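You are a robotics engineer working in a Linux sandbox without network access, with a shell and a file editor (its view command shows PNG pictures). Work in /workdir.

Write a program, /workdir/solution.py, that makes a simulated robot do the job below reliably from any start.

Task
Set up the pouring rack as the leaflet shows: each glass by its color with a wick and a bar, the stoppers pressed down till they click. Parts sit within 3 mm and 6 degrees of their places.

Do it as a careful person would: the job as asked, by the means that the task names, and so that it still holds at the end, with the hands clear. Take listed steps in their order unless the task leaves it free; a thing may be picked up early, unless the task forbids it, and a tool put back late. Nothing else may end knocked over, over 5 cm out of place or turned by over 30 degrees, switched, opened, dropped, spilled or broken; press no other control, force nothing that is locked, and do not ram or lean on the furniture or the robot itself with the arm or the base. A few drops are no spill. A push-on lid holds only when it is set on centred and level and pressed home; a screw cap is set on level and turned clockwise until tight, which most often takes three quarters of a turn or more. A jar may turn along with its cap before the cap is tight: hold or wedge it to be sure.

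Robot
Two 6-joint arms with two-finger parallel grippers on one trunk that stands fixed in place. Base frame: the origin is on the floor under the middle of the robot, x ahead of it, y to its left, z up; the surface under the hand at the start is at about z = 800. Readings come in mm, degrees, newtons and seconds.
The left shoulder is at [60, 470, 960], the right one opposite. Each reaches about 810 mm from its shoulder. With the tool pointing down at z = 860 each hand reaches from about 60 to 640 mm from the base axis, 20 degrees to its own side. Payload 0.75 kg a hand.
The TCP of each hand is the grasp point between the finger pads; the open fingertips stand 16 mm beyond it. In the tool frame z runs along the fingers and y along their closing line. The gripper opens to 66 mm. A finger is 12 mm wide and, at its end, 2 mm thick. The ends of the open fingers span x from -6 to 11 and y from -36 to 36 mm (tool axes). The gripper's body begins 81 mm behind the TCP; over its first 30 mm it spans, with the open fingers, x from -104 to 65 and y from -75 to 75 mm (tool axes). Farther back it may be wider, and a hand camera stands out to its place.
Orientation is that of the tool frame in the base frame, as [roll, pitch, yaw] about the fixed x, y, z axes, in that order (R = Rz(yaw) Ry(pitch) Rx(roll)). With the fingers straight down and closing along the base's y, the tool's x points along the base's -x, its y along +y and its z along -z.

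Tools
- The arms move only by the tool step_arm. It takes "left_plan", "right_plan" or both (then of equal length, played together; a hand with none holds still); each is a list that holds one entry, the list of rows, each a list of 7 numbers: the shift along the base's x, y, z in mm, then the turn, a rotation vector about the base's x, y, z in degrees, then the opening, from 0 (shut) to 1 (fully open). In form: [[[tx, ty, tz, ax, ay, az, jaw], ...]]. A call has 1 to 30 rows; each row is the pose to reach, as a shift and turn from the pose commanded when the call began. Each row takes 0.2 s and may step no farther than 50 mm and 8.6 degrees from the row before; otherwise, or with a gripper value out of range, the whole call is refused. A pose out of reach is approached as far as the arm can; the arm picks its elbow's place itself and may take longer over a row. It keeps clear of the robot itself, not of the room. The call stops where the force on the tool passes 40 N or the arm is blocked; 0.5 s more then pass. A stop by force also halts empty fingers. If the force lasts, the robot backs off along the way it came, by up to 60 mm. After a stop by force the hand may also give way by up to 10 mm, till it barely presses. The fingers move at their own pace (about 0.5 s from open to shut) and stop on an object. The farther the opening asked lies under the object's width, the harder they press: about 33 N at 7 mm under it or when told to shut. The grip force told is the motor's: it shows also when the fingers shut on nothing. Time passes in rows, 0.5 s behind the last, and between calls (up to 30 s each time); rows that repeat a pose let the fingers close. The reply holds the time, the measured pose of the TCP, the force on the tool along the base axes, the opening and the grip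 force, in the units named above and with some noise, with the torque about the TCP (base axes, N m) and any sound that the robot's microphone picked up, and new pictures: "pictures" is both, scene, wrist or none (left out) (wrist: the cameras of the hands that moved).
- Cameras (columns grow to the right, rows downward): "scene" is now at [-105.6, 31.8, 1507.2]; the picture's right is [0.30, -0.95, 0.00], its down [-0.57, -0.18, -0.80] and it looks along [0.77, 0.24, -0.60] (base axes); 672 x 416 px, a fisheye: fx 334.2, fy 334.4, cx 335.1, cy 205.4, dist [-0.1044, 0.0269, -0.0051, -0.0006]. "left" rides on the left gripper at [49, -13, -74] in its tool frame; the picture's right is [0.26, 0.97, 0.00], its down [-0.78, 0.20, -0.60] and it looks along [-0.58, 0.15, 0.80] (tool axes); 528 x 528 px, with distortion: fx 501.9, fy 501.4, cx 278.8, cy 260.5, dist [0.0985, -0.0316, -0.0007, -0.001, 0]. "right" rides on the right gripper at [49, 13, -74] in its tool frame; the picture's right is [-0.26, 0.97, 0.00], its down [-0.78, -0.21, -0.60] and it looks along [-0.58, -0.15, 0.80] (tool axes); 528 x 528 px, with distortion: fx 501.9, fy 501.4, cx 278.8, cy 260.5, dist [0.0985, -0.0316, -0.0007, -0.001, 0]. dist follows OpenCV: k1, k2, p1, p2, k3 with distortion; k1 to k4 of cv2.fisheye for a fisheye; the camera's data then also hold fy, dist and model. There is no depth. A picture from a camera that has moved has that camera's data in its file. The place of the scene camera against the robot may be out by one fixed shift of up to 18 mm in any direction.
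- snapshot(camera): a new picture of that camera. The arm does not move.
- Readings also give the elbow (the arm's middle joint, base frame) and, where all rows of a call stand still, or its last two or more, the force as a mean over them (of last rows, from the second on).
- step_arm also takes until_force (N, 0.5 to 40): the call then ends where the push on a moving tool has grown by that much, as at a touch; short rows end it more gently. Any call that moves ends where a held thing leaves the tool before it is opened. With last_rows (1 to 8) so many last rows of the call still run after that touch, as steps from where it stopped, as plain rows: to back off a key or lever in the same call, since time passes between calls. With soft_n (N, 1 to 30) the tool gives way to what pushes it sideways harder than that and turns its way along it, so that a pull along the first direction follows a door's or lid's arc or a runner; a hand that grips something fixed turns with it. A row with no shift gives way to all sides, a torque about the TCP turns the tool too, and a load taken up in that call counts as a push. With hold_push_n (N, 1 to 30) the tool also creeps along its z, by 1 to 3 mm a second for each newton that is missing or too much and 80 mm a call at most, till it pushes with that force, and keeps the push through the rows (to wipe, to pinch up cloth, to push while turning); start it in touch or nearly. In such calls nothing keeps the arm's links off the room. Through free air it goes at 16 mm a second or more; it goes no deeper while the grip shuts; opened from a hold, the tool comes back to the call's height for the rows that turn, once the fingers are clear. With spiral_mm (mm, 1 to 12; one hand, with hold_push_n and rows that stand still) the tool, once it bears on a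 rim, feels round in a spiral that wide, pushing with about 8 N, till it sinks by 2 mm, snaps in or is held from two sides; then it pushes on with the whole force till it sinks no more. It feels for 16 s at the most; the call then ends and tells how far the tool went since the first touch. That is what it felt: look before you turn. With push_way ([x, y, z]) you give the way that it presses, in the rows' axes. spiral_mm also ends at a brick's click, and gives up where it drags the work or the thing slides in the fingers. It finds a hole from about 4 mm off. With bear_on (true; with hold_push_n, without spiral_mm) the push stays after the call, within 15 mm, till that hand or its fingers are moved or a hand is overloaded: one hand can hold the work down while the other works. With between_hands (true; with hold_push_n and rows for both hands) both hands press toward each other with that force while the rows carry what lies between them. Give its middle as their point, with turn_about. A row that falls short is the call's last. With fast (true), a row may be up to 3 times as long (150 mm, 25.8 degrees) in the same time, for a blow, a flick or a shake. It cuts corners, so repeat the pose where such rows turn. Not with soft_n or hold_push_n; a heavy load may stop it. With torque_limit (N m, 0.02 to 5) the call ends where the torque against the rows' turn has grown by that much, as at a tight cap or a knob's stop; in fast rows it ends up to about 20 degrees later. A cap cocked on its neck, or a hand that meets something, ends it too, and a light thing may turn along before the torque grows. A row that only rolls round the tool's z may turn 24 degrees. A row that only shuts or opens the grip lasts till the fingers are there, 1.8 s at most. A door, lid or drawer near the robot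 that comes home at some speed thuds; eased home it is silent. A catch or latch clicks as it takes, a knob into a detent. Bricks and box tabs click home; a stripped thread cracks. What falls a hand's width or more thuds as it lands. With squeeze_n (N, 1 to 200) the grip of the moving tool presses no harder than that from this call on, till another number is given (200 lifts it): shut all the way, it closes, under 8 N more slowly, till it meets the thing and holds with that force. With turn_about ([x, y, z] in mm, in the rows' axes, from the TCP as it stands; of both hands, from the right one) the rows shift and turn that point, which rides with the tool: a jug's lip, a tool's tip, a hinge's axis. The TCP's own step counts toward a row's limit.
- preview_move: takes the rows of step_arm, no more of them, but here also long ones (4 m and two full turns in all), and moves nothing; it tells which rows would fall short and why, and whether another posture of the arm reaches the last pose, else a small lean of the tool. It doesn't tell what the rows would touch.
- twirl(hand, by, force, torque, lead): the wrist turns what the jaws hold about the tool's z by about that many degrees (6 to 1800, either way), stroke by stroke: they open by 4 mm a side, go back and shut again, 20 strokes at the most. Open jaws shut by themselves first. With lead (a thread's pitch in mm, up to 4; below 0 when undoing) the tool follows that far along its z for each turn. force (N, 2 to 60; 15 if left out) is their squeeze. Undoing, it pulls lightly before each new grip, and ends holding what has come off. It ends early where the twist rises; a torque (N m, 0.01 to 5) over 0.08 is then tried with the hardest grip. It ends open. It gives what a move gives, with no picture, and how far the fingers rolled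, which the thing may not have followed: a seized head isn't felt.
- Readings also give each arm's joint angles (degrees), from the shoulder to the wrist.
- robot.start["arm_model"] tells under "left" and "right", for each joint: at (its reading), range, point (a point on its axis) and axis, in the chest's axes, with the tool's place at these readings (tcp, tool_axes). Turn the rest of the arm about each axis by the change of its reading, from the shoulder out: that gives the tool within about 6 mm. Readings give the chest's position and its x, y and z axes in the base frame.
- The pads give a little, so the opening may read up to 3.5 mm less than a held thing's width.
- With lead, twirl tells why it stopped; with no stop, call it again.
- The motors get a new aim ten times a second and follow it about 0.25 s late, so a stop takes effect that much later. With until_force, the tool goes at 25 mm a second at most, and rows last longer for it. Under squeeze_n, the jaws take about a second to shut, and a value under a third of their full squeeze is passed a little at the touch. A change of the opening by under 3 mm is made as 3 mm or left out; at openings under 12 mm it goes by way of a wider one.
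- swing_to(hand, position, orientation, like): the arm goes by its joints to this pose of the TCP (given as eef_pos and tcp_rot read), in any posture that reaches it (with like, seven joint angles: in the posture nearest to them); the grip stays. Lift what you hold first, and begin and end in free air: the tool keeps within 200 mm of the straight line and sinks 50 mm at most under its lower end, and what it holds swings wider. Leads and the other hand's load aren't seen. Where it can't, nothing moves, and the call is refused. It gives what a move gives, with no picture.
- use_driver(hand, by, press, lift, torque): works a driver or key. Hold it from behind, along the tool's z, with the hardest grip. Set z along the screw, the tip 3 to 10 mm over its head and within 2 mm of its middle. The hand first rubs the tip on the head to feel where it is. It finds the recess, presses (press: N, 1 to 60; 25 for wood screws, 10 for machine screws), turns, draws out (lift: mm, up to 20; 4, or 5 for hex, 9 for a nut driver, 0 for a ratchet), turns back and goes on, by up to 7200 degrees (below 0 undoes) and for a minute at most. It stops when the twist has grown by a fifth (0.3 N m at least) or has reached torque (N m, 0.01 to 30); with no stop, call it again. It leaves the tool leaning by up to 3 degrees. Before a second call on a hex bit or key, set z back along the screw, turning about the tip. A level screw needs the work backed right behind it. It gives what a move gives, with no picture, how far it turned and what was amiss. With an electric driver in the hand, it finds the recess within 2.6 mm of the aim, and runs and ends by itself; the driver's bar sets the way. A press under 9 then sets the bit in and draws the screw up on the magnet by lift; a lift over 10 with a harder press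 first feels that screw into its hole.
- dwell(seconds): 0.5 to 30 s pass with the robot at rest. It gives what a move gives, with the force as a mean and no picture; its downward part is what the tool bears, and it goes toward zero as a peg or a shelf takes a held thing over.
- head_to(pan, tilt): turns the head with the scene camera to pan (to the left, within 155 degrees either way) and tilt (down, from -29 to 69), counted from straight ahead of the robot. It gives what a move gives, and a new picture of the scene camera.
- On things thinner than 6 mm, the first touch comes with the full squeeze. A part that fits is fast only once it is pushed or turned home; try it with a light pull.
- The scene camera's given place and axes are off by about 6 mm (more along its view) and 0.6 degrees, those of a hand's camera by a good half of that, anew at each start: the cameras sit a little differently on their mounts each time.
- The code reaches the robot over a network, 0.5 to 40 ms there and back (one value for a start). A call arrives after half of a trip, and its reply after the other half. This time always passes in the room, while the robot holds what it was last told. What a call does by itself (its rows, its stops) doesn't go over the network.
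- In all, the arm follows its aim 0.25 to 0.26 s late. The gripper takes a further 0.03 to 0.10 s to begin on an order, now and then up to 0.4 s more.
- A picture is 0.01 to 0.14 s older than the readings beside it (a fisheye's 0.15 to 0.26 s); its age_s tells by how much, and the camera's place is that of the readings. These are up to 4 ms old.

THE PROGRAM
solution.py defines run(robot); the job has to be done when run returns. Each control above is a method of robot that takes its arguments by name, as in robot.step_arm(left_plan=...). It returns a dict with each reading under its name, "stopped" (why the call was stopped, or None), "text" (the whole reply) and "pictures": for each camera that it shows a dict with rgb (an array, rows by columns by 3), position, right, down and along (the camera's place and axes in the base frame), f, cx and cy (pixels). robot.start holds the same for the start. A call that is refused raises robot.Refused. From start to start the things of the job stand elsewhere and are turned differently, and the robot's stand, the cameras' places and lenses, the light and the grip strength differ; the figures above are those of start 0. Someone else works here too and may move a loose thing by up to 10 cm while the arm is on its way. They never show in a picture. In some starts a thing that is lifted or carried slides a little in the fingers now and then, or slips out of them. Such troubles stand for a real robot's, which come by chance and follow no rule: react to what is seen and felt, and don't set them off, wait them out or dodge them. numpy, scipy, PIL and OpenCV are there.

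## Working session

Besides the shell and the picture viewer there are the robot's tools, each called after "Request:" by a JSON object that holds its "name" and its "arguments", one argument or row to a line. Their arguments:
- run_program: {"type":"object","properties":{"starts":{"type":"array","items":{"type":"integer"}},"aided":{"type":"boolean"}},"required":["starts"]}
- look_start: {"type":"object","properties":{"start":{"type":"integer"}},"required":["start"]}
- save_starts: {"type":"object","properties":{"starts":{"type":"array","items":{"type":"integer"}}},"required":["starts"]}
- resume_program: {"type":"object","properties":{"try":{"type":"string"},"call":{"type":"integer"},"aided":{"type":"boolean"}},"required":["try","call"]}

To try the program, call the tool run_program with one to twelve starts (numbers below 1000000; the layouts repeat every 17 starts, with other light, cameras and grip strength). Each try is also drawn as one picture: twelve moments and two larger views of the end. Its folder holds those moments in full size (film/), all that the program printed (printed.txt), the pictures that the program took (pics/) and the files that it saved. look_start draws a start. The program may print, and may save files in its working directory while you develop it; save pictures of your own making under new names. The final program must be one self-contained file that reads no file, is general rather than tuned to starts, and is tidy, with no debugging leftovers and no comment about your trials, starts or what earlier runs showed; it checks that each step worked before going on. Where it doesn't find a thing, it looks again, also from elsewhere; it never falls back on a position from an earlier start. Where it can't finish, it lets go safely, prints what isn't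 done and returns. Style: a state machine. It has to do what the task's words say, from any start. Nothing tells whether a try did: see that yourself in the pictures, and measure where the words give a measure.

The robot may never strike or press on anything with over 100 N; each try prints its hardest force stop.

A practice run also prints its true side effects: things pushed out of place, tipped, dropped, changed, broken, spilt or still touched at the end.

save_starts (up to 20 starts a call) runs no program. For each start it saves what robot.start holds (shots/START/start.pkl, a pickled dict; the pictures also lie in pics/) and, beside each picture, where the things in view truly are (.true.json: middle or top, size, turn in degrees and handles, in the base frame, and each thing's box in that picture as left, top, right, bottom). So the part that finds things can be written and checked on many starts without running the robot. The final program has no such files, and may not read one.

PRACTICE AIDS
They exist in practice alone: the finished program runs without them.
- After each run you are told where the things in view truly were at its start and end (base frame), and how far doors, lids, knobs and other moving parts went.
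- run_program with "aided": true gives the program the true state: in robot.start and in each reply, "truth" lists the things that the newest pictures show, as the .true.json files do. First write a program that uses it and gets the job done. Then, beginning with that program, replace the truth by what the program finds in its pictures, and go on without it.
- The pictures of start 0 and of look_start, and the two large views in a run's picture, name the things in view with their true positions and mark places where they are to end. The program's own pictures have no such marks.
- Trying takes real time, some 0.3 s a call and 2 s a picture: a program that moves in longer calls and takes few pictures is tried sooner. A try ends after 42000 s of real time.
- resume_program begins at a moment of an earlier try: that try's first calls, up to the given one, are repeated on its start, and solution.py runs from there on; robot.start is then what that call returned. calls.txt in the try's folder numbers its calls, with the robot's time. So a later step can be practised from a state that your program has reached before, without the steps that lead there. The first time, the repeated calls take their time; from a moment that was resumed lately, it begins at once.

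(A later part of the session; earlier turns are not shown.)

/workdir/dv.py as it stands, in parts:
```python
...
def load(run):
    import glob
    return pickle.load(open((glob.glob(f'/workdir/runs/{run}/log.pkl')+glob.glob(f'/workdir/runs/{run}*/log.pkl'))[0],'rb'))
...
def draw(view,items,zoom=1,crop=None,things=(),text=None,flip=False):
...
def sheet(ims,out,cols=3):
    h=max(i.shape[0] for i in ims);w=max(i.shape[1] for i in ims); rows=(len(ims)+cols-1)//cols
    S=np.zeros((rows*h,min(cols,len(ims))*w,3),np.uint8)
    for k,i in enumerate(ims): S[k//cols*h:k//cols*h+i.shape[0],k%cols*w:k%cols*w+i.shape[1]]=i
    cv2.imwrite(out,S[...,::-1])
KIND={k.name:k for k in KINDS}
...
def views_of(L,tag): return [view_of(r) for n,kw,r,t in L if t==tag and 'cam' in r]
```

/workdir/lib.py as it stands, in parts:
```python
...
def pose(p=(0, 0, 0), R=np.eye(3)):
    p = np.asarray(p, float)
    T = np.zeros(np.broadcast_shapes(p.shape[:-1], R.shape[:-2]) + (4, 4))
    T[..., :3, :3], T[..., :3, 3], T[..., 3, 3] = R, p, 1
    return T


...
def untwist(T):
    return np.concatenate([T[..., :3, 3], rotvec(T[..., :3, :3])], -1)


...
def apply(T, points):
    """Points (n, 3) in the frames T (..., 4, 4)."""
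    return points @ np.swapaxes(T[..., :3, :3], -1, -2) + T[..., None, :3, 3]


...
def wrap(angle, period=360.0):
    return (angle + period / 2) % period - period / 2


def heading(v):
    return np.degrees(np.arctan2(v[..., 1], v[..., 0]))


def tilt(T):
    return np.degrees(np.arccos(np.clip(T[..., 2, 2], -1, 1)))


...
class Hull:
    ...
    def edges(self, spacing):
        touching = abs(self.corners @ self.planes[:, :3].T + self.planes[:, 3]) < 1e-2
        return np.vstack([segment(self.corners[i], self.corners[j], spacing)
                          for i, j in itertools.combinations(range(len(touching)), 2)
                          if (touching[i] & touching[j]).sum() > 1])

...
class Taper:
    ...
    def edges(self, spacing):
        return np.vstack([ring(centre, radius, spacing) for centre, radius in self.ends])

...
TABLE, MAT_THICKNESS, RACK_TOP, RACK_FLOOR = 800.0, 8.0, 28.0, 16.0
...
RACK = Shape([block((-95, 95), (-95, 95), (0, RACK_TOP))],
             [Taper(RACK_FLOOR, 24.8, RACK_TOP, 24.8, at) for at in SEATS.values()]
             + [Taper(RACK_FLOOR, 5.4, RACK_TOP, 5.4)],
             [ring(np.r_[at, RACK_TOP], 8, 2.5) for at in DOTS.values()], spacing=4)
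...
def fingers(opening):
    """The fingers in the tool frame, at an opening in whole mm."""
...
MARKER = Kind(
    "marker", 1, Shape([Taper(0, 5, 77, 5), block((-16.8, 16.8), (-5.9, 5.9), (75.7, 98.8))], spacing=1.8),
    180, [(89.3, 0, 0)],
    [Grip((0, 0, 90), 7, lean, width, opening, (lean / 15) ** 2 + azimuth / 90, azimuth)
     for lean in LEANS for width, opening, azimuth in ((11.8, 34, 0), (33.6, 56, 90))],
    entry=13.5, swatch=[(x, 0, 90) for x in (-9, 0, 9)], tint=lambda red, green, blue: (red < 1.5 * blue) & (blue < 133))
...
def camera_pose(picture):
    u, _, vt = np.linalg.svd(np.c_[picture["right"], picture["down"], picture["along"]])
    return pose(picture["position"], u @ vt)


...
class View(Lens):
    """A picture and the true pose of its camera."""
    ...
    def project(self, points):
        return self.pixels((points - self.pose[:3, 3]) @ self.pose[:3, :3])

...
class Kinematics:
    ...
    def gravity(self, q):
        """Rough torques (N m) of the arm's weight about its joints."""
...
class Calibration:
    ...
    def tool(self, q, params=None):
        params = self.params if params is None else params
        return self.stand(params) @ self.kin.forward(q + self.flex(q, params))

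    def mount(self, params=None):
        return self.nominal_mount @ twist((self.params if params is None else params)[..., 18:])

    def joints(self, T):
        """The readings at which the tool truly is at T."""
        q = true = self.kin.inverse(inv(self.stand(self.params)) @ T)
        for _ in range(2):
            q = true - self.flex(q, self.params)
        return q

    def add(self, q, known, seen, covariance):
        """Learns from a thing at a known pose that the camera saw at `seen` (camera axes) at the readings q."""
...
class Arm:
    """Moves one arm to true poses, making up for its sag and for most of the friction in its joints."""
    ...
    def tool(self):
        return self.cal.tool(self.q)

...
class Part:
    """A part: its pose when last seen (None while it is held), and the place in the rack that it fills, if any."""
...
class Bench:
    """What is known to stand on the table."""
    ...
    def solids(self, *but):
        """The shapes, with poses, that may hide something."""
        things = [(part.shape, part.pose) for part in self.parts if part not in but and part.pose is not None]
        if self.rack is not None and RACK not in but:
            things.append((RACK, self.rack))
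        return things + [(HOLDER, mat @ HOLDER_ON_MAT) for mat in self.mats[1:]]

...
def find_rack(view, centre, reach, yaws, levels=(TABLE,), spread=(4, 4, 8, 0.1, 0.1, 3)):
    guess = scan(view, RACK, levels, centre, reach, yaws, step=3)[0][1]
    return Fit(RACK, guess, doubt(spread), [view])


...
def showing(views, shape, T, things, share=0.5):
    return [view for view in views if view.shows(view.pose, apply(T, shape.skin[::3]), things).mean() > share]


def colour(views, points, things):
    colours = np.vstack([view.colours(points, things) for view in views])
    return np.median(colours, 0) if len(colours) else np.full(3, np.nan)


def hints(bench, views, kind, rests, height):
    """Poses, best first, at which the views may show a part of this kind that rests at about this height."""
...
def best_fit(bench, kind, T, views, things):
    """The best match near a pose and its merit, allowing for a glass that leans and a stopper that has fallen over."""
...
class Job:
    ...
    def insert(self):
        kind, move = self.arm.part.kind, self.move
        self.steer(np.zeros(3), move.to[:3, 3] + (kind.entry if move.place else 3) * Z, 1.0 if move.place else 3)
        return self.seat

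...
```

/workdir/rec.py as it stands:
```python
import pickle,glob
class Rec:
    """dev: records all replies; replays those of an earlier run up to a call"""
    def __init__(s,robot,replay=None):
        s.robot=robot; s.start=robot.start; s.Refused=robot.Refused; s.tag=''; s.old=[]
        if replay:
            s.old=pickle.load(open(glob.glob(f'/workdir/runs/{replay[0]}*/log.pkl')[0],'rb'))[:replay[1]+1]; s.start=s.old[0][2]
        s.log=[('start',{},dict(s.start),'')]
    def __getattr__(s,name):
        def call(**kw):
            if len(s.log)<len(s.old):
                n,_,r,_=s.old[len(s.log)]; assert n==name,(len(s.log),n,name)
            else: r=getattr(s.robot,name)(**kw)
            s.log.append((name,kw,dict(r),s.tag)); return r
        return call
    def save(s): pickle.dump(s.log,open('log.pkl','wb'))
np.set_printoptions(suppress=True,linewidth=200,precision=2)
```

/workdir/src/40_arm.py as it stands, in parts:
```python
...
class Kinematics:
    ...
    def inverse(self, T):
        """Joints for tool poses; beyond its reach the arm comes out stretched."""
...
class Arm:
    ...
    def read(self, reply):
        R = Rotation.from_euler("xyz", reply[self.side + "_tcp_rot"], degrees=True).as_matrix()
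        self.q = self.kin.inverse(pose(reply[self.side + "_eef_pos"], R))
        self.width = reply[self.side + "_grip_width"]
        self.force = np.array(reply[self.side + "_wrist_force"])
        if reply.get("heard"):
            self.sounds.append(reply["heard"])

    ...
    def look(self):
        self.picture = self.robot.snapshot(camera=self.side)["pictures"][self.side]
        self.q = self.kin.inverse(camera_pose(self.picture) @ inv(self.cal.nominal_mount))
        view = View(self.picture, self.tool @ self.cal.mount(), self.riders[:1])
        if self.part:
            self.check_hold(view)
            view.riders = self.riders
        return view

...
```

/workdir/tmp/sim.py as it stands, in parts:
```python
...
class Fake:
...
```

```bash
cd /workdir && export OMP_NUM_THREADS=1 OPENBLAS_NUM_THREADS=1 && cat > tmp/e1.py <<'E'
import sys; sys.path.insert(0,'/workdir')
from dv import *
L=load('017_start0')
for i in range(176,197):
    n,kw,r,t=L[i]; print(i,n,t,r['tool'][:3,3],r.get('clock'),r.get('left_eef_pos'), len(kw.get('left_plan',[[]])[0]))
for i in (100,156):
    B=L[i][2]['bench']; print(i,[(k[0],T[:3,3].round().astype(int).tolist(),round(tilt(T))) for k,T,s in B['parts']])
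E
python3 tmp/e1.py; grep -A22 '^0:' tmp/truth_all.txt | head -30
```

```text
176 step_arm insert [454.93 -32.42 912.89] 397.5 [452.0, -36.5, 914.4] 7
177 step_arm insert [453.15 -36.16 895.79] 399.0 [449.9, -40.3, 897.3] 5
178 step_arm insert [452.24 -35.43 886.3 ] 400.1 [448.9, -39.6, 887.8] 3
179 step_arm insert [452.64 -34.23 882.11] 401.3 [449.3, -38.4, 883.6] 3
180 step_arm insert [453.61 -33.12 881.8 ] 402.4 [450.3, -37.3, 883.3] 3
181 snapshot insert [455.5  -32.22 882.54] None None 0
182 step_arm insert [453.6  -33.41 892.97] 404.4 [450.4, -37.6, 894.5] 7
183 step_arm insert [453.71 -33.3  889.08] 405.6 [450.5, -37.5, 890.6] 3
184 step_arm insert [453.47 -33.99 884.28] 406.7 [450.2, -38.2, 885.8] 3
185 step_arm insert [453.37 -34.29 881.6 ] 407.8 [450.1, -38.5, 883.1] 3
186 snapshot insert [455.32 -32.76 882.33] None None 0
187 step_arm insert [449.99 -36.02 892.88] 409.9 [446.8, -40.1, 894.3] 7
188 step_arm insert [451.13 -36.4  888.97] 411.0 [447.9, -40.5, 890.4] 3
189 step_arm insert [454.99 -33.27 885.93] 412.1 [451.8, -37.4, 887.4] 3
190 step_arm insert [453.78 -31.99 880.07] 413.2 [450.6, -36.1, 881.5] 3
191 snapshot insert [455.8  -30.95 880.88] None None 0
192 step_arm insert [453.76 -34.66 895.8 ] 415.3 [450.6, -38.8, 897.3] 7
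193 step_arm insert [452.31 -32.73 886.02] 416.4 [449.1, -36.9, 887.5] 3
194 step_arm insert [453.46 -33.71 883.5 ] 417.6 [450.2, -37.9, 885.0] 3
195 step_arm insert [453.18 -33.69 882.19] 418.7 [449.9, -37.9, 883.7] 3
196 snapshot insert [455.26 -32.54 882.55] None None 0
100 [('g', [464, 285, 808], 0), ('g', [498, 213, 808], 0), ('g', [497, 458, 808], 0), ('g', [496, 361, 808], 0), ('b', [477, -210, 808], 1), ('b', [493, -367, 807], 3), ('b', [533, -287, 807], 1), ('b', [450, -136, 804], 7), ('s', [395, -170, 808], 1), ('s', [365, -276, 808], 2), ('s', [336, -393, 808], 3), ('s', [319, -330, 800], 1), ('w', [367, 360, 809], 0), ('w', [369, 282, 809], 0), ('w', [365, 438, 808], 0), ('w', [371, 204, 809], 1)]
156 [('g', [464, 284, 808], 0), ('g', [498, 213, 808], 0), ('g', [497, 457, 808], 0), ('g', [496, 360, 809], 0), ('b', [477, -210, 808], 1), ('b', [493, -367, 808], 1), ('b', [534, -286, 807], 3), ('b', [449, -136, 805], 6), ('s', [395, -170, 808], 0), ('s', [365, -276, 808], 1), ('s', [336, -393, 808], 1), ('s', [319, -330, 800], 1), ('w', [367, 360, 809], 1), ('w', [369, 282, 809], 1), ('w', [365, 438, 808], 0), ('w', [371, 204, 809], 0), ('m', [413, -235, 807], 1)]
```

```bash
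cd /workdir && export OMP_NUM_THREADS=1 OPENBLAS_NUM_THREADS=1 && cat > tmp/e1.py <<'E'
import sys; sys.path.insert(0,'/workdir'); sys.path.insert(0,'/workdir/tmp')
from dv import *
from sim import Fake
for run in ['017_start0','016_start8','016_start13','016_start21']:
  L=load(run); S=L[0][2]
  for side in('left','right'):
    a=Arm(Fake(S),side); rd=lambda r:pose(r[side+'_eef_pos'],Rotation.from_euler('xyz',r[side+'_tcp_rot'],degrees=True).as_matrix())
    D=[]; 
    for (n0,k0,r0,_),(n1,k1,r1,_) in zip(L,L[1:]):
        if n1=='snapshot' and k1['camera']==side and n0=='step_arm':
            D.append(untwist(inv(rd(r0))@camera_pose(r1['pictures'][side])@inv(a.cal.nominal_mount)))
    D=np.array(D); print(run,side,'start',untwist(inv(rd(S))@camera_pose(S['pictures'][side])@inv(a.cal.nominal_mount)),'med',np.median(D,0),'sd',D.std(0))
    if run[:3]=='017' and side=='left': print(D[::3])
print(L[5][2]['pictures'].values().__iter__().__next__().keys() if L[5][0]=='snapshot' else L[6][2].keys())
E
python3 tmp/e1.py
```

```text
017_start0 left start [ 0.1  -0.2   0.1  -0.03 -0.02  0.03] med [ 1.15 -1.64 -0.09 -0.   -0.02  0.  ] sd [0.65 0.97 0.4  0.03 0.04 0.03]
[[ 1.71 -0.25 -0.3   0.   -0.03  0.02]
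 [ 1.72 -2.03  0.45 -0.03  0.02 -0.02]
 [ 1.4   0.35 -0.16  0.   -0.02 -0.03]
 [-0.25 -1.1  -1.16  0.02  0.05 -0.  ]
 [ 0.73 -1.82 -0.37 -0.03  0.04 -0.02]
 [ 1.91 -1.75  0.45 -0.06  0.    0.02]
 [ 1.15  0.26 -0.07 -0.03 -0.02  0.  ]
 [ 0.27 -1.53 -0.25 -0.04  0.02 -0.  ]
 [ 1.22 -2.33 -0.07 -0.03 -0.06 -0.04]
 [ 0.24 -1.53 -0.87  0.06  0.04  0.03]
 [-0.15 -1.07 -0.01  0.04  0.07  0.04]
 [ 1.42  0.34  0.23  0.03 -0.02  0.03]
 [ 1.07 -2.19 -0.17  0.    0.04 -0.02]
 [ 1.26 -2.11 -0.19 -0.03 -0.01 -0.04]]
017_start0 right start [ 0.   -0.2  -0.2   0.   -0.02 -0.02] med [ 1.82  0.28  0.06 -0.04  0.    0.01] sd [0.69 0.86 0.43 0.05 0.03 0.03]
016_start8 left start [ 0.2   0.2  -0.19  0.02 -0.05  0.04] med [ 0.94 -0.85 -0.    0.04  0.04  0.  ] sd [0.63 0.8  0.36 0.04 0.04 0.03]
016_start8 right start [ 0.2   0.4  -0.2   0.03 -0.04 -0.03] med [ 1.    1.2  -0.05  0.02  0.04  0.01] sd [0.58 0.71 0.34 0.03 0.03 0.03]
016_start13 left start [ 0.    0.1  -0.2   0.04  0.03 -0.02] med [ 0.96 -1.21  0.1   0.04 -0.   -0.02] sd [0.79 1.02 0.54 0.04 0.04 0.03]
016_start13 right start [-0.3  -0.   -0.21 -0.04 -0.04  0.  ] med [ 1.06  0.99 -0.12  0.03 -0.02  0.  ] sd [0.78 0.98 0.42 0.04 0.04 0.02]
016_start21 left start [ 0.2  -0.    0.1   0.03  0.01 -0.01] med [ 2.   -0.19  0.19 -0.07  0.05 -0.01] sd [0.73 1.27 0.44 0.04 0.06 0.03]
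016_start21 right start [ 0.2   0.2   0.1   0.02 -0.04 -0.02] med [ 0.87  2.22 -0.06 -0.04  0.08 -0.  ] sd [0.88 1.18 0.47 0.04 0.04 0.04]
dict_keys(['position', 'right', 'down', 'along', 'f', 'cx', 'cy', 'fy', 'dist', 'model', 'age_s', 'rgb'])
```

```bash
cd /workdir && export OMP_NUM_THREADS=1 OPENBLAS_NUM_THREADS=1 && cat > tmp/e1.py <<'E'
import sys; sys.path.insert(0,'/workdir'); sys.path.insert(0,'/workdir/tmp')
from dv import *
from sim import Fake
for run in ['017_start0','016_start8','016_start13','016_start21']:
  L=load(run); S=L[0][2]
  for side in('left','right'):
    a=Arm(Fake(S),side); rd=lambda r:pose(r[side+'_eef_pos'],Rotation.from_euler('xyz',r[side+'_tcp_rot'],degrees=True).as_matrix())
    A=[];b=[]
    for (n0,k0,r0,_),(n1,k1,r1,_) in zip(L,L[1:]):
        if n1=='snapshot' and k1['camera']==side and n0=='step_arm':
            T=rd(r0); A.append(np.c_[T[:3,:3],np.eye(3)]); b.append(np.array(r1['pictures'][side]['position'])-T[:3,3])
    x=np.linalg.lstsq(np.vstack(A),np.concatenate(b),rcond=None)[0]; res=(np.vstack(A)@x-np.concatenate(b)).reshape(-1,3)
    print(run,side,'mount',x[:3],'world',x[3:],'res',res.std(0),'nominal',a.cal.nominal_mount[:3,3],'chest',S['chest position'])
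E
python3 tmp/e1.py
```

```text
017_start0 left mount [ 48.61 -12.83 -73.96] world [0.81 0.99 0.09] res [0.13 0.17 0.16] nominal [ 47.54 -11.91 -73.95] chest [-0.2, -0.1, 960.1]
017_start0 right mount [ 48.56  12.84 -73.92] world [ 1.12 -0.41 -0.34] res [0.15 0.14 0.17] nominal [ 47.2   12.6  -73.55] chest [-0.2, -0.1, 960.1]
016_start8 left mount [ 48.61 -12.91 -74.07] world [ 0.73  0.69 -0.11] res [0.17 0.17 0.18] nominal [ 47.61 -12.36 -73.78] chest [-0.1, 0.2, 960.1]
016_start8 right mount [ 48.57  12.8  -73.96] world [ 0.9  -0.43 -0.32] res [0.13 0.12 0.16] nominal [ 47.53  12.19 -73.48] chest [-0.1, 0.2, 960.1]
016_start13 left mount [ 48.57 -12.83 -73.96] world [1.16 0.74 0.06] res [0.15 0.18 0.2 ] nominal [ 47.48 -12.12 -73.99] chest [0.1, -0.0, 960.1]
016_start13 right mount [ 48.52  12.87 -73.81] world [ 1.01 -0.88 -0.34] res [0.19 0.2  0.2 ] nominal [ 47.69  12.19 -73.38] chest [0.1, -0.0, 960.1]
016_start21 left mount [ 48.67 -12.96 -74.06] world [ 1.48  0.3  -0.09] res [0.21 0.15 0.16] nominal [ 46.94 -12.65 -74.08] chest [-0.1, 0.1, 960.0]
016_start21 right mount [ 48.5   12.89 -73.92] world [ 0.75 -1.26 -0.43] res [0.14 0.15 0.16] nominal [ 47.71  11.38 -73.46] chest [-0.1, 0.1, 960.0]
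```

```bash
cd /workdir && export OMP_NUM_THREADS=1 OPENBLAS_NUM_THREADS=1 && cat > sub.py <<'E'
def sub(f,*pairs):
    f='/workdir/src/'+f if not f.startswith('/') else f
    s=open(f).read()
    for a,b in pairs:
        assert s.count(a)==1,(f,a,s.count(a))
        s=s.replace(a,b)
    open(f,'w').write(s)
def between(f,a,b,new):
    f='/workdir/src/'+f if not f.startswith('/') else f
    s=open(f).read(); i=s.index(a); j=s.index(b,i) if b else len(s)
    open(f,'w').write(s[:i]+new+s[j:])
E
python3 - <<'E'
from sub import *
sub('40_arm.py',('''        self.q = self.kin.inverse(camera_pose(self.picture) @ inv(self.cal.nominal_mount))
''',''))
E
python3 build.py rec.py dev.py
cat > tmp/e2.py <<'E'
import sys; sys.path.insert(0,'/workdir'); sys.path.insert(0,'/workdir/tmp')
from dv import *
def bench_at(L,i):
    B=[r['bench'] for n,kw,r,t in L[:i+1] if 'bench' in r][-1]; b=Bench(); b.rack,b.mats,b.leaflet=B['rack'],B['mats'],B['leaflet']
    for k,T,s in B['parts']: p=Part(KIND[k],T); p.seat=s; b.parts.append(p)
    return b
if __name__=='__main__':
    L=load('017_start0'); b=bench_at(L,156); m=b.parts.pop(); V=views_of(L,'survey')
    H=hints(b,V,MARKER,MARKER.rests[:1],808); print([(round(norm((T-m.pose)[:3,3])),round(wrap(heading(T[:3,0])-heading(m.pose[:3,0]),180))) for T in H[:20]])
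    seen=showing(V,m.shape,m.pose,b.solids()); T,s=best_fit(b,MARKER,m.pose,seen,b.solids()); print(s,len(seen))
    ims=[draw(v,[(m.shape,T)],zoom=1,crop=(v.project(m.centre),110)) for v in seen]
    for v in seen: print(colour([v],apply(T,MARKER.swatch),()))
    C=[v for v in views_of(L,'calibrate') if v.side=='right']; ims.append(cv2.resize(draw(C[-1],[(RACK,b.rack)]),(440,440))); print(len(C))
    sheet(ims,'tmp/a.png',cols=4)
E
python3 tmp/e2.py
```

```text
[(2, 1), (1, 1), (4, 1), (320, 38), (9, 1), (635, 46), (336, 38), (669, -52), (296, -52), (215, 38), (2, 1), (715, 61), (720, 38), (49, 38), (17, 1), (219, -52), (232, 38), (575, -59), (222, 38), (594, -74)]
0.5957894736842105 6
[46.54 47.31 43.93]
[84.8  86.01 85.18]
[96.38 97.64 97.75]
[142.93 146.23 143.75]
[71.06 71.95 71.12]
[48.53 50.68 46.08]
12
```

View /workdir/tmp/a.png

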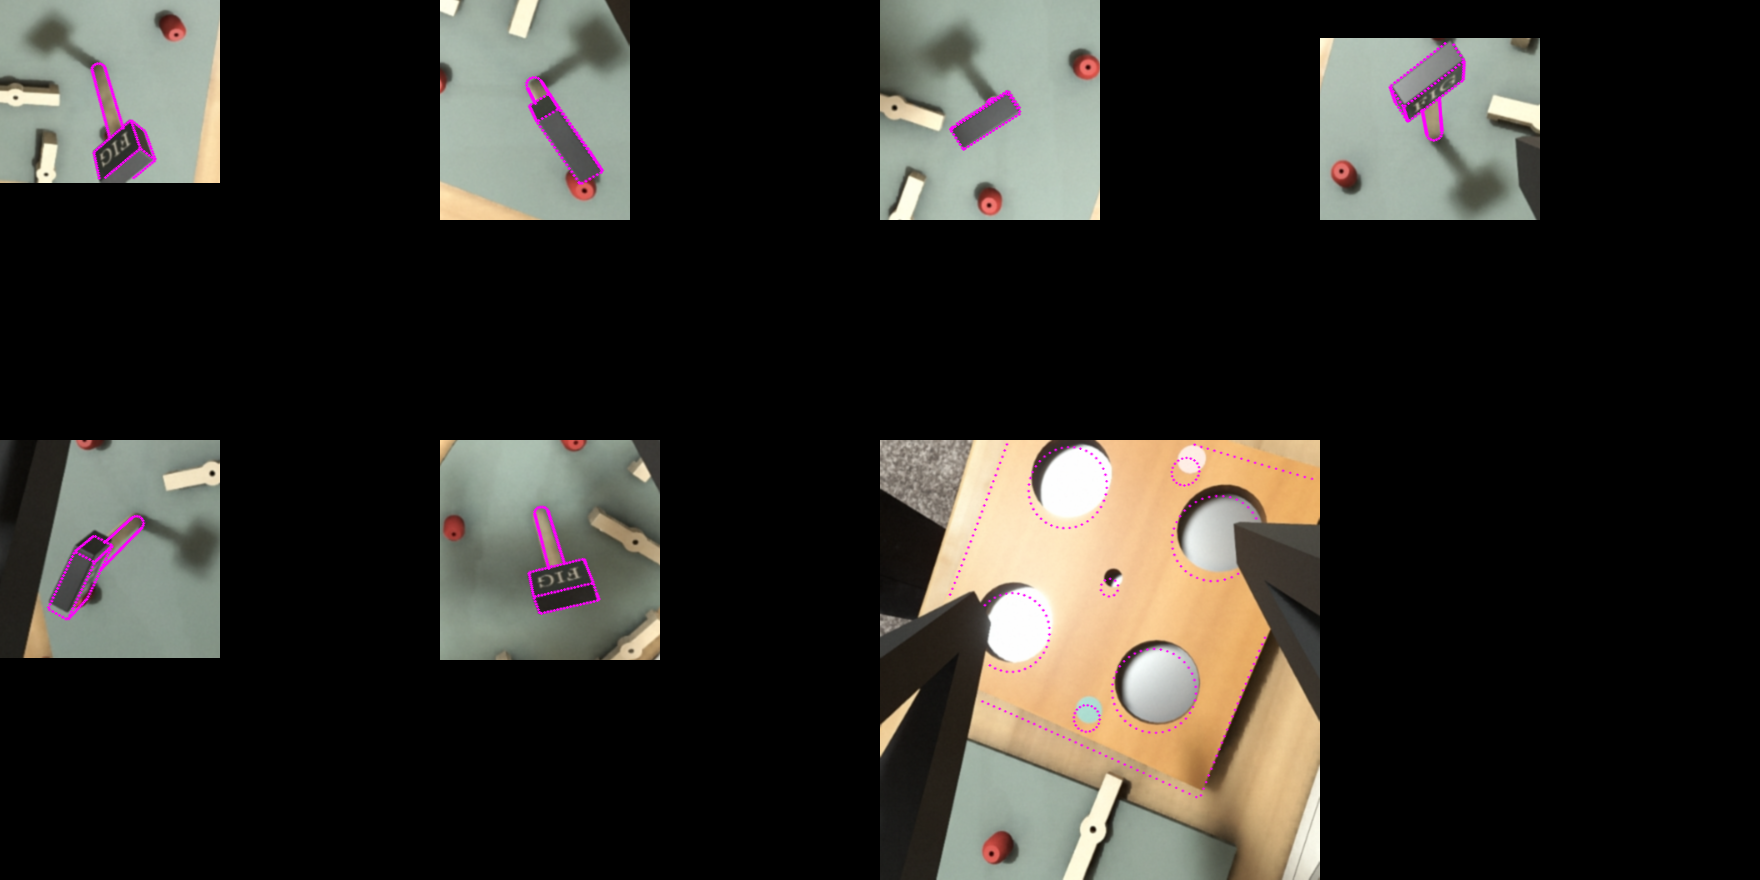

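```bash
cd /workdir && export OMP_NUM_THREADS=1 OPENBLAS_NUM_THREADS=1 && cat > tmp/e3.py <<'E'
import sys; sys.path.insert(0,'/workdir'); sys.path.insert(0,'/workdir/tmp')
from e2 import *
from sim import Fake
def sightings(run,side):
    L=load(run); rack=bench_at(L,60).rack; a=Arm(Fake(L[0][2]),side); S=[]
    for (n0,k0,r0,_),(n1,k1,r1,t) in zip(L,L[1:]):
        if n1=='snapshot' and k1['camera']==side and t=='calibrate':
            a.read(r0); v=View(r1['pictures'][side],a.tool@a.cal.mount(),a.riders); d=1+4*(len(a.cal.sightings)<3)
            fit=find_rack(v,rack[:2,3],15*d,heading(rack[:3,0])+np.arange(-6,7,3),TABLE+np.arange(-d,d+1)*7,(4,4,6,2,2,2))
            if fit.matched>.55: a.cal.add(a.q,rack,inv(v.pose)@fit.pose,fit.covariance); S.append((a.q,inv(v.pose)@fit.pose,r0[side+'_joint angles']))
    return a,rack,S
if __name__=='__main__':
  for run,side in [('017_start0','right'),('016_start21','right')]:
    a,rack,S=sightings(run,side)
    for q,seen,ja in S:
        cam=rack@inv(seen); T=cam@inv(a.cal.mount()); dq=a.cal.joints(T)-q
        print(q.round(),'tq',a.kin.gravity(q)[1:5],'dq',dq)
    print(a.cal.params.reshape(4,6))
E
python3 tmp/e3.py
```

```text
[62.  8. 97. -7. 56. 21.] tq [5.2  3.3  0.08 0.27] dq [ 0.    0.05 -0.05  0.06  0.04  0.04]
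[53. 34. 59.  4. 86. -3.] tq [ 7.27  3.24 -0.05  0.1 ] dq [ 0.02  0.06 -0.17 -0.05  0.2   0.06]
[ 33.  27.  70.  24.  81. -72.] tq [ 6.69  3.18 -0.31  0.04] dq [-0.01 -0.13  0.16  0.02 -0.07 -0.01]
[  60.   53.   22.  -20.  102. -106.] tq [8.19 3.03 0.12 0.02] dq [ 0.06  1.04 -2.01 -0.15  1.01 -0.46]
[ 67.  33.  65. -35.  74. -99.] tq [7.16 3.18 0.26 0.04] dq [ 0.03  0.11 -0.16 -0.08  0.11  0.  ]
[  54.   17.   91.   -8.   37. -160.] tq [5.98 3.27 0.03 0.28] dq [ 0.   -0.01  0.03  0.1  -0.04 -0.17]
[  52.   34.   57.    0.   68. -169.] tq [ 7.31  3.27 -0.02  0.14] dq [-0.01 -0.06  0.09 -0.01 -0.06 -0.01]
[ 72.  38.  49. -15.  91.  76.] tq [7.53 3.17 0.23 0.04] dq [ 0.01  0.18 -0.24 -0.06  0.11  0.06]
[ 38.  28.  72.  40.  61. 118.] tq [ 6.92  3.26 -0.29  0.1 ] dq [-0.   -0.05  0.11 -0.04 -0.1  -0.02]
[ 47.  18.  90.  17.  38. 163.] tq [ 6.06  3.27 -0.1   0.26] dq [ 0.02  0.   -0.04  0.05  0.   -0.05]
[ 49.  34.  56.   8.  69. 172.] tq [ 7.38  3.28 -0.07  0.14] dq [-0.   -0.06  0.07  0.   -0.05 -0.03]
[ 35.  57.  21.  44.  99. 105.] tq [ 8.38  3.06 -0.34  0.05] dq [-0.02 -2.14  4.28 -0.68 -1.21 -1.8 ]
[[-7.5  -6.86 -0.39 -0.03 -0.16  1.99]
 [ 0.01  0.09  0.09 -4.14 -3.84 -1.96]
 [ 0.    0.   -0.02  0.13 -0.    0.  ]
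 [ 1.41  3.21 -7.22  0.06  0.09 -0.03]]
[ 36. -11. 119.  10.  53. -27.] tq [ 3.28  3.24 -0.11  0.25] dq [ 0.01  0.02 -0.06  0.05  0.03 -0.05]
[ 15.  15.  88.  25.  79. -90.] tq [ 5.57  3.07 -0.31 -0.03] dq [-0.01  0.01 -0.03 -0.02  0.02  0.04]
[  44.   -1.  115.  -16.   30. -147.] tq [4.21 3.17 0.05 0.28] dq [-0.01  0.02 -0.04  0.14  0.03 -0.15]
[ 63.  19.  78. -36.  87. -80.] tq [ 5.98  3.09  0.28 -0.04] dq [-0.08  0.05 -0.12  0.05  0.03 -0.1 ]
[ 60.  44.  46. -32. 110. -63.] tq [ 7.69  2.97  0.24 -0.14] dq [-0.02 -0.23  0.38  0.11 -0.19  0.18]
[  33.   58.   11.    7.  115. -141.] tq [ 8.19  2.82 -0.11 -0.11] dq [-0.01 -0.33  0.62 -0.08 -0.32 -0.16]
[  38.   30.   60.    2.   80. -167.] tq [ 6.95  3.16 -0.05  0.02] dq [-0.05 -0.13  0.2   0.08 -0.13 -0.01]
[ 44.  28.  55.   7. 107.  18.] tq [ 6.71  3.09 -0.04 -0.02] dq [-0.04 -0.06  0.1   0.04 -0.05 -0.07]
[ 65.   8.  97. -16.  68.  76.] tq [5.05 3.13 0.22 0.08] dq [ 0.02  0.08 -0.11 -0.02  0.1   0.02]
[ 39.  32.  59.   8.  81. 162.] tq [ 7.04  3.15 -0.05  0.01] dq [ 0.   -0.02  0.05 -0.01 -0.04 -0.01]
[21. 15. 93. 47. 62. 98.] tq [ 5.65  3.1  -0.32  0.  ] dq [ 0.06  0.02 -0.05 -0.11 -0.01  0.11]
[ 35.  -2. 116.  16.  27. 166.] tq [ 4.13  3.17 -0.07  0.29] dq [ 0.02  0.03 -0.05 -0.05  0.07  0.07]
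[[-17.4   15.9   -2.62  -0.02   0.51   0.83]
 [  0.    -0.52  -0.88  -4.44   0.13  -3.16]
 [  0.     0.02   0.09   0.29   0.05   0.  ]
 [  1.08  -3.98  -4.3   -0.4    0.09  -0.07]]
```

```bash
cd /workdir && export OMP_NUM_THREADS=1 OPENBLAS_NUM_THREADS=1 && cat > tmp/e4.py <<'E'
import sys; sys.path.insert(0,'/workdir'); sys.path.insert(0,'/workdir/tmp')
from e2 import *
from sim import Fake
for run in ['017_start0','016_start21','016_start13']:
  L=load(run); S=L[0][2]
  for side in('left','right'):
    a=Arm(Fake(S),side); print(run,side,'upper %.1f fore %.1f hand %.1f crank %.1f'%(a.kin.upper,a.kin.fore,a.kin.hand,a.kin.crank),a.kin.shoulder); D=[]
    for n,kw,r,t in L:
        if n=='step_arm' and side+'_plan' in kw:
            a.read(r); j=np.array(r[side+'_joint angles']); D.append(np.r_[a.q,j[[0,1,3,4,5,6]]])
    D=np.array(D); D=D[np.argsort(D[:,2])]
    for d in D[[0,1,2,len(D)//2]]: print('   ',d[:6].round(1),d[6:])
E
python3 tmp/e4.py
```

```text
017_start0 left upper 305.9 fore 300.0 hand 199.7 crank 11.2 [ 59.8 469.9 960.1]
    [-61.8  52.9  29.   13.9  74.1 153. ] [  61.8   52.9   28.9  -13.9   74.1 -153.1]
    [-8.7 41.6 37.9  2.7 98.4 69.1] [  8.7  41.5  38.1  -2.7  98.3 -69.1]
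    [-75.3  43.9  39.8  22.6  94.  -85.8] [ 75.3  43.9  39.7 -22.6  94.   85.7]
    [-10.9  29.8  78.8  20.7  85.   48. ] [ 10.9  29.8  78.8 -20.8  85.1 -48.1]
017_start0 right upper 305.9 fore 300.0 hand 199.7 crank 11.2 [  59.8 -470.1  960.1]
    [ 35.2  56.8  20.9  44.   98.6 104.7] [ 35.2  56.7  21.2  44.   98.5 104.5]
    [  59.7   52.9   21.7  -20.2  102.5 -106.3] [  59.7   52.9   21.6  -20.2  102.6 -106.3]
    [ 22.3  41.5  33.8  35.4  92.4 120.2] [ 22.3  41.4  33.9  35.4  92.3 120.1]
    [ 57.9  16.2  75.8 -28.7  85.4 -95.2] [ 58.   16.1  75.9 -28.8  85.4 -95.2]
016_start21 left upper 305.9 fore 299.9 hand 199.8 crank 11.2 [ 59.9 470.1 960. ]
    [-70.3  55.9  15.   32.4  84.  129.4] [  70.3   55.5   15.9  -32.5   83.6 -129.2]
    [ -47.    52.    21.2  -25.9   75.1 -137.5] [ 47.   51.9  21.6  26.   74.9 137.4]
    [ -48.5   51.3   31.7  -26.4   66.6 -133.7] [ 48.5  51.3  31.7  26.5  66.6 133.6]
    [-67.6  31.6  61.2   8.9  67.2 -23.5] [67.6 31.6 61.2 -8.8 67.2 23.4]
016_start21 right upper 305.8 fore 300.0 hand 199.7 crank 11.2 [  59.9 -469.9  960. ]
    [  33.    58.3   11.2    7.5  115.3 -141.3] [  33.    57.1   13.6    7.4  114.  -141.5]
    [ 60.1  44.1  45.6 -32.2 109.8 -63.3] [ 60.1  44.1  45.6 -32.2 109.9 -63.3]
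    [ 44.3  27.9  55.2   6.6 106.9  18.4] [ 44.3  27.9  55.2   6.6 106.9  18.3]
    [20.8 15.3 93.1 46.8 62.3 98. ] [20.9 15.3 93.1 46.9 62.3 97.9]
016_start13 left upper 305.9 fore 300.0 hand 199.7 crank 11.2 [ 60.1 470.  960.1]
    [-40.7  59.7  15.8 -40.3 105.  -97. ] [ 40.7  59.5  16.1  40.3 104.8  96.9]
    [-68.5  50.7  25.7  26.7 106.5  88.1] [ 68.4  50.8  25.5 -26.7 106.6 -88.2]
    [-70.3  33.6  48.6   5.1  95.7 -54.8] [70.2 33.6 48.6 -5.  95.8 54.8]
    [-16.    5.1  89.5 -32.9  95.5 -76.1] [16.   5.2 89.4 32.9 95.5 76.1]
016_start13 right upper 305.8 fore 300.0 hand 199.7 crank 11.2 [  60.1 -470.   960.1]
    [ 67.8  50.8  15.9 -27.8 118.8 -83.1] [ 67.8  50.9  15.8 -27.8 118.9 -83.2]
    [ 58.8  42.9  39.2   4.2 105.3  26.6] [ 58.8  42.9  39.    4.2 105.4  26.5]
    [ 58.7  42.9  39.3   4.2 104.8  22.3] [ 58.7  42.9  39.3   4.1 104.8  22.3]
    [ 42.8   2.4  87.4   6.7 101.5  17.2] [ 42.8   2.4  87.4   6.7 101.5  17.1]
```

```bash
cd /workdir && export OMP_NUM_THREADS=1 OPENBLAS_NUM_THREADS=1 && cat > tmp/e5.py <<'E'
import sys; sys.path.insert(0,'/workdir'); sys.path.insert(0,'/workdir/tmp')
from e3 import *
ims=[]; out={}
for run in ['017_start0','015_start7','016_start6','016_start8','016_start9','016_start13','016_start15','016_start21']:
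  L=load(run)
  for side in('left','right'):
    a,rack,S=sightings(run,side); P=[r['pictures'][side] for n,kw,r,t in L if n=='snapshot' and kw['camera']==side and t=='calibrate']
    out[run,side]=(S,rack,L[0][2])
    p=dict(P[0]); p['rgb']=np.percentile([q['rgb'] for q in P],70,axis=0).astype(np.uint8); v=View(p,a.cal.mount())
    print(run,side,a.width,'mount',a.cal.mount()[:3,3]-[48.6,12.85*(1 if side=='right' else -1),-74],a.cal.params[21:],'offs',a.cal.params[7:12])
    v.rgb=np.clip(v.rgb,0,255)**.6*9
    for s in(-1,1): ims.append(draw(v,[(fingers(66).solids[(s+1)//2].edges(.6),np.eye(4))],zoom=2,crop=(v.project(np.array([2,34*s,12.])),45),text=run[9:]+side[0]))
pickle.dump(out,open('tmp/sight.pkl','wb'))
sheet(ims,'tmp/a.png',cols=8)
E
python3 tmp/e5.py
```

```text
017_start0 left 66.0 mount [ 2.46 -0.19 -1.29] [-0.15  0.2   0.11] offs [-0.48  0.05 -2.38  2.34 -1.1 ]
017_start0 right 66.0 mount [-0.08  1.57 -7.25] [ 0.06  0.09 -0.03] offs [ 0.09  0.09 -4.14 -3.84 -1.96]
015_start7 left 65.9 mount [ 1.54 -2.2  -3.4 ] [-0.27 -0.13  0.08] offs [ 0.32 -0.17 -2.28 -2.26  4.  ]
015_start7 right 65.9 mount [ 3.78  2.96 -6.89] [-0.1   0.24  0.3 ] offs [ 0.26  0.04  3.41 -1.8   3.83]
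016_start6 left 66.0 mount [-0.01 -1.38  1.5 ] [-0.34 -0.2  -0.16] offs [ 0.19 -0.08  0.59 -1.17 -0.44]
016_start6 right 66.0 mount [-1.08  4.35  3.14] [0.09 0.17 0.09] offs [ 0.04 -0.07  2.57 -1.78  1.06]
016_start8 left 66.0 mount [-0.33 -2.44 -1.11] [ 0.06 -0.23 -0.25] offs [-0.14  0.08 -3.38 -2.05 -3.08]
016_start8 right 66.0 mount [-6.9  -0.59  5.24] [-0.23 -0.07 -0.04] offs [ 0.37 -0.5  -0.13 -0.57  0.81]
016_start9 left 66.1 mount [ 1.93 -3.55 -2.66] [-0.25 -0.08  0.  ] offs [ 0.44 -0.25  2.25 -0.03  0.92]
016_start9 right 66.1 mount [ 0.21 -1.29  2.47] [-0.11  0.01 -0.07] offs [-0.05 -0.62 -2.3   0.55 -2.12]
016_start13 left 65.9 mount [-0.77 -1.47  0.21] [ 0.03 -0.26 -0.15] offs [-0.15  0.   -0.98 -0.92  0.44]
016_start13 right 65.9 mount [-0.63  1.84  0.33] [-0.24  0.09  0.15] offs [-0.11  0.13  0.59  1.92  3.14]
016_start15 left 65.9 mount [-1.24  1.18  5.55] [-0.02  0.19  0.08] offs [-0.33  0.25  2.48  1.11 -1.25]
016_start15 right 65.9 mount [-1.34 -1.79  1.99] [0.1  0.27 0.23] offs [ 0.15  0.13 -1.8   1.05 -0.13]
016_start21 left 65.9 mount [ 4.58 -0.62 -1.68] [0.2  0.2  0.11] offs [ 0.09  0.5  -0.58  1.08 -0.89]
016_start21 right 65.9 mount [ 4.39  1.05 -0.53] [-0.4   0.09 -0.07] offs [-0.52 -0.88 -4.44  0.13 -3.16]
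```

View /workdir/tmp/a.png

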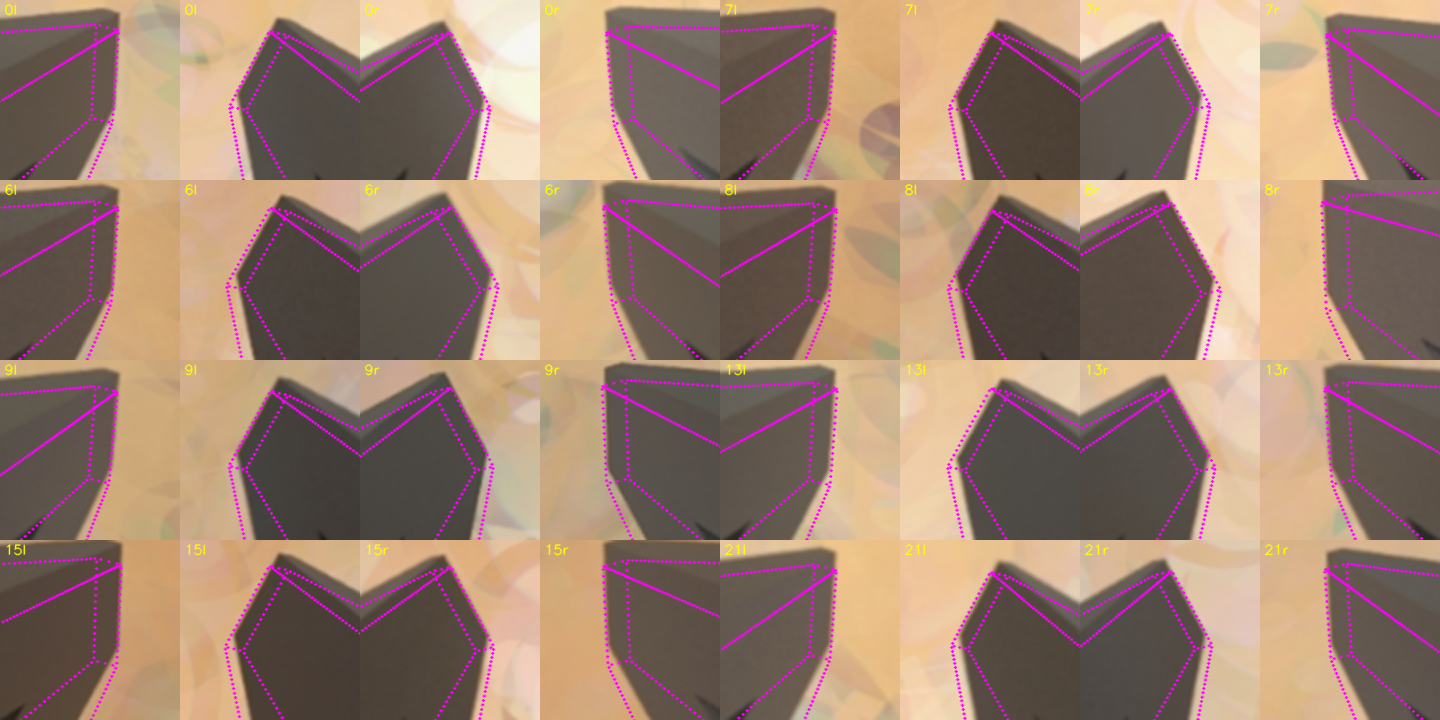

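```bash
cd /workdir && export OMP_NUM_THREADS=1 OPENBLAS_NUM_THREADS=1 && cat > tmp/e6.py <<'E'
import sys; sys.path.insert(0,'/workdir'); sys.path.insert(0,'/workdir/tmp')
from e3 import *
a,rack,S=sightings('017_start0','right')
q,known,unseen,weight=(np.array(c) for c in zip(*a.cal.sightings))
from scipy.optimize import least_squares
def err(p): return untwist(unseen@inv(a.cal.tool(q,p)@a.cal.mount(p))@known)
def res(p,keep): return np.r_[np.einsum('nij,nj->ni',weight,err(p))[keep].ravel(),p/a.cal.SPREAD]
for keep in (slice(None),slice(0,-1)):
    r=least_squares(res,a.cal.params,args=(keep,)); print((np.einsum('nij,nj->ni',weight,err(r.x))**2).sum(1).round(),r.cost); print(r.x.reshape(4,6)); print(err(r.x)[-3:])
L=load('017_start0'); 
for i,(n,kw,r,t) in enumerate(L[:58]):
    if i>24 and i<33: print(i,n,r.get('clock'),r.get('right_joint angles'),r.get('right_wrist_force'),[p.get('age_s') for p in r.get('pictures',{}).values()], r['text'][:0])
i=[i for i,(n,kw,r,t) in enumerate(L[:58]) if n=='snapshot' and kw['camera']=='right'][-1]; print(L[i-1][2]['text']); print(np.array(L[i-1][1]['right_plan'][0]).round(1)[-8:])
E
python3 tmp/e6.py
```

```text
[ 30.   8.  61.  64.  22.   7.   3.  27.  21.  14.  10. 248.] 271.9931235989104
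[[-7.58 -9.36 -1.25 -0.27  0.09  2.13]
 [ 0.01  0.67  0.25 -4.25 -3.52 -1.83]
 [ 0.   -0.03 -0.36 -0.28  0.21 -0.  ]
 [ 1.11  4.16 -8.63  0.04  0.11 -0.  ]]
[[ 0.11  0.42  0.54  0.13 -0.12 -0.09]
 [ 0.25  0.56  0.34  0.09 -0.05 -0.02]
 [-0.1  -3.07 -1.14 -0.45 -0.35  0.24]]
[  4.   4.   4.   3.   3.   5.   1.   4.   5.   7.   1. 957.] 30.016268235533577
[[-7.44 -6.72 -0.37 -0.01 -0.18  1.98]
 [ 0.01  0.06  0.07 -4.13 -3.86 -1.96]
 [ 0.    0.01  0.01  0.16 -0.03  0.  ]
 [ 1.43  3.15 -7.15  0.06  0.09 -0.03]]
[[-0.12  0.42  0.28  0.04 -0.    0.05]
 [ 0.02 -0.04  0.19  0.02 -0.03  0.03]
 [-0.58 -5.93 -2.49 -0.55 -0.38  0.49]]
25 step_arm 55.2 [46.8, 17.8, 0.0, 89.6, 17.1, 38.0, 162.8] [4.8, 4.2, 0.3] [] 
26 snapshot None None None [0.114] 
27 step_arm 58.2 [49.1, 34.3, 0.0, 55.7, 8.4, 68.8, 172.3] [-3.5, -5.3, -2.1] [] 
28 snapshot None None None [0.098] 
29 step_arm 62.3 [35.2, 56.7, 0.0, 21.2, 44.0, 98.5, 104.5] [0.8, 1.6, 1.6] [] 
30 snapshot None None None [0.116] 
31 step_arm 67.0 [17.4, -9.6, 0.0, 87.9, 14.2, 103.8, 38.3] [2.8, 2.0, 3.2] [] 
32 step_arm 69.9 [11.6, -31.9, 0.0, 111.3, 3.8, 105.1, 15.5] [2.2, 1.7, 1.9] [] 
clock: 62.3
left_eef_pos: [227.8, 433.0, 1097.2]
left_tcp_rot: [179.8, -0.6, 179.8]
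left_wrist_force: [0.0, -0.1, 0.2]
left_mean force: [0.03, -0.48, -0.07]
left_wrist_torque: [-0.01, 0.01, -0.01]
left_grip_width: 66.0
left_grasp_force: 0.1
left_joint angles: [12.5, -34.4, 0.0, 113.7, -0.1, 101.4, 12.2]
left_elbow: [-58.0, 496.0, 1240.9]
right_eef_pos: [453.3, -25.1, 992.9]
right_tcp_rot: [-174.5, -43.1, 116.7]
right_wrist_force: [0.8, 1.6, 1.6]
right_mean force: [0.96, 1.13, 1.15]
right_wrist_torque: [-0.04, -0.03, -0.11]
right_grip_width: 66.0
right_grasp_force: 0.1
right_joint angles: [35.2, 56.7, 0.0, 21.2, 44.0, 98.5, 104.5]
right_elbow: [291.9, -307.0, 1074.9]
right joints allow a turn about the tool's z of: [70.0, -280.0]
chest position: [-0.2, -0.1, 960.1]
chest axes: [[1.0, 0.0, 0.0], [0.0, 1.0, 0.0], [0.0, 0.0, 1.0]]
head pan, tilt: [-0.1, 48.0]
[[ 23.2  -7.8  -1.7  11.7   2.2  42.7   1. ]
 [ 24.3 -10.6  -0.8  13.5   1.4  46.6   1. ]
 [ 25.4 -13.4   0.2  15.4   0.6  50.5   1. ]
 [ 26.8 -19.    2.   18.5  -1.2  56.7   1. ]
 [ 27.6 -23.2   3.1  20.5  -2.6  60.6   1. ]
 [ 27.8 -24.7   3.5  21.3  -3.1  62.    1. ]
 [ 27.8 -24.7   3.5  21.3  -3.1  62.    1. ]
 [ 27.8 -24.7   3.5  21.3  -3.1  62.    1. ]]
```

```bash
cd /workdir && export OMP_NUM_THREADS=1 OPENBLAS_NUM_THREADS=1 && cat >> tmp/e6.py <<'E'
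print('----')
p0=r=least_squares(res,a.cal.params,args=(slice(0,-1),)).x
for js in [*itertools.combinations(range(6),1),*itertools.combinations(range(6),2)]:
    def f(d):
        p=p0.copy(); p[6+np.array(js)]+=d; return np.einsum('nij,nj->ni',weight,err(p))[-1]
    r=least_squares(f,np.zeros(len(js)))
    if r.cost<100: print(js,r.x,2*r.cost)
print(a.kin.gravity(q).round(2))
E
python3 tmp/e6.py | sed -n '/----/,$p'
```

```text
----
(0, 4) [-0.32  0.87] 112.5655065276158
(3, 4) [-0.61  0.75] 21.790289647906743
[[ 0.    5.2   3.3   0.08  0.27 -0.  ]
 [ 0.    7.27  3.24 -0.05  0.1   0.01]
 [ 0.    6.69  3.18 -0.31  0.04  0.01]
 [ 0.    8.19  3.03  0.12  0.02  0.  ]
 [ 0.    7.16  3.18  0.26  0.04  0.  ]
 [ 0.    5.98  3.27  0.03  0.28 -0.01]
 [ 0.    7.31  3.27 -0.02  0.14 -0.01]
 [ 0.    7.53  3.17  0.23  0.04 -0.  ]
 [ 0.    6.92  3.26 -0.29  0.1  -0.01]
 [ 0.    6.06  3.27 -0.1   0.26 -0.01]
 [ 0.    7.38  3.28 -0.07  0.14 -0.01]
 [ 0.    8.38  3.06 -0.34  0.05 -0.01]]
```

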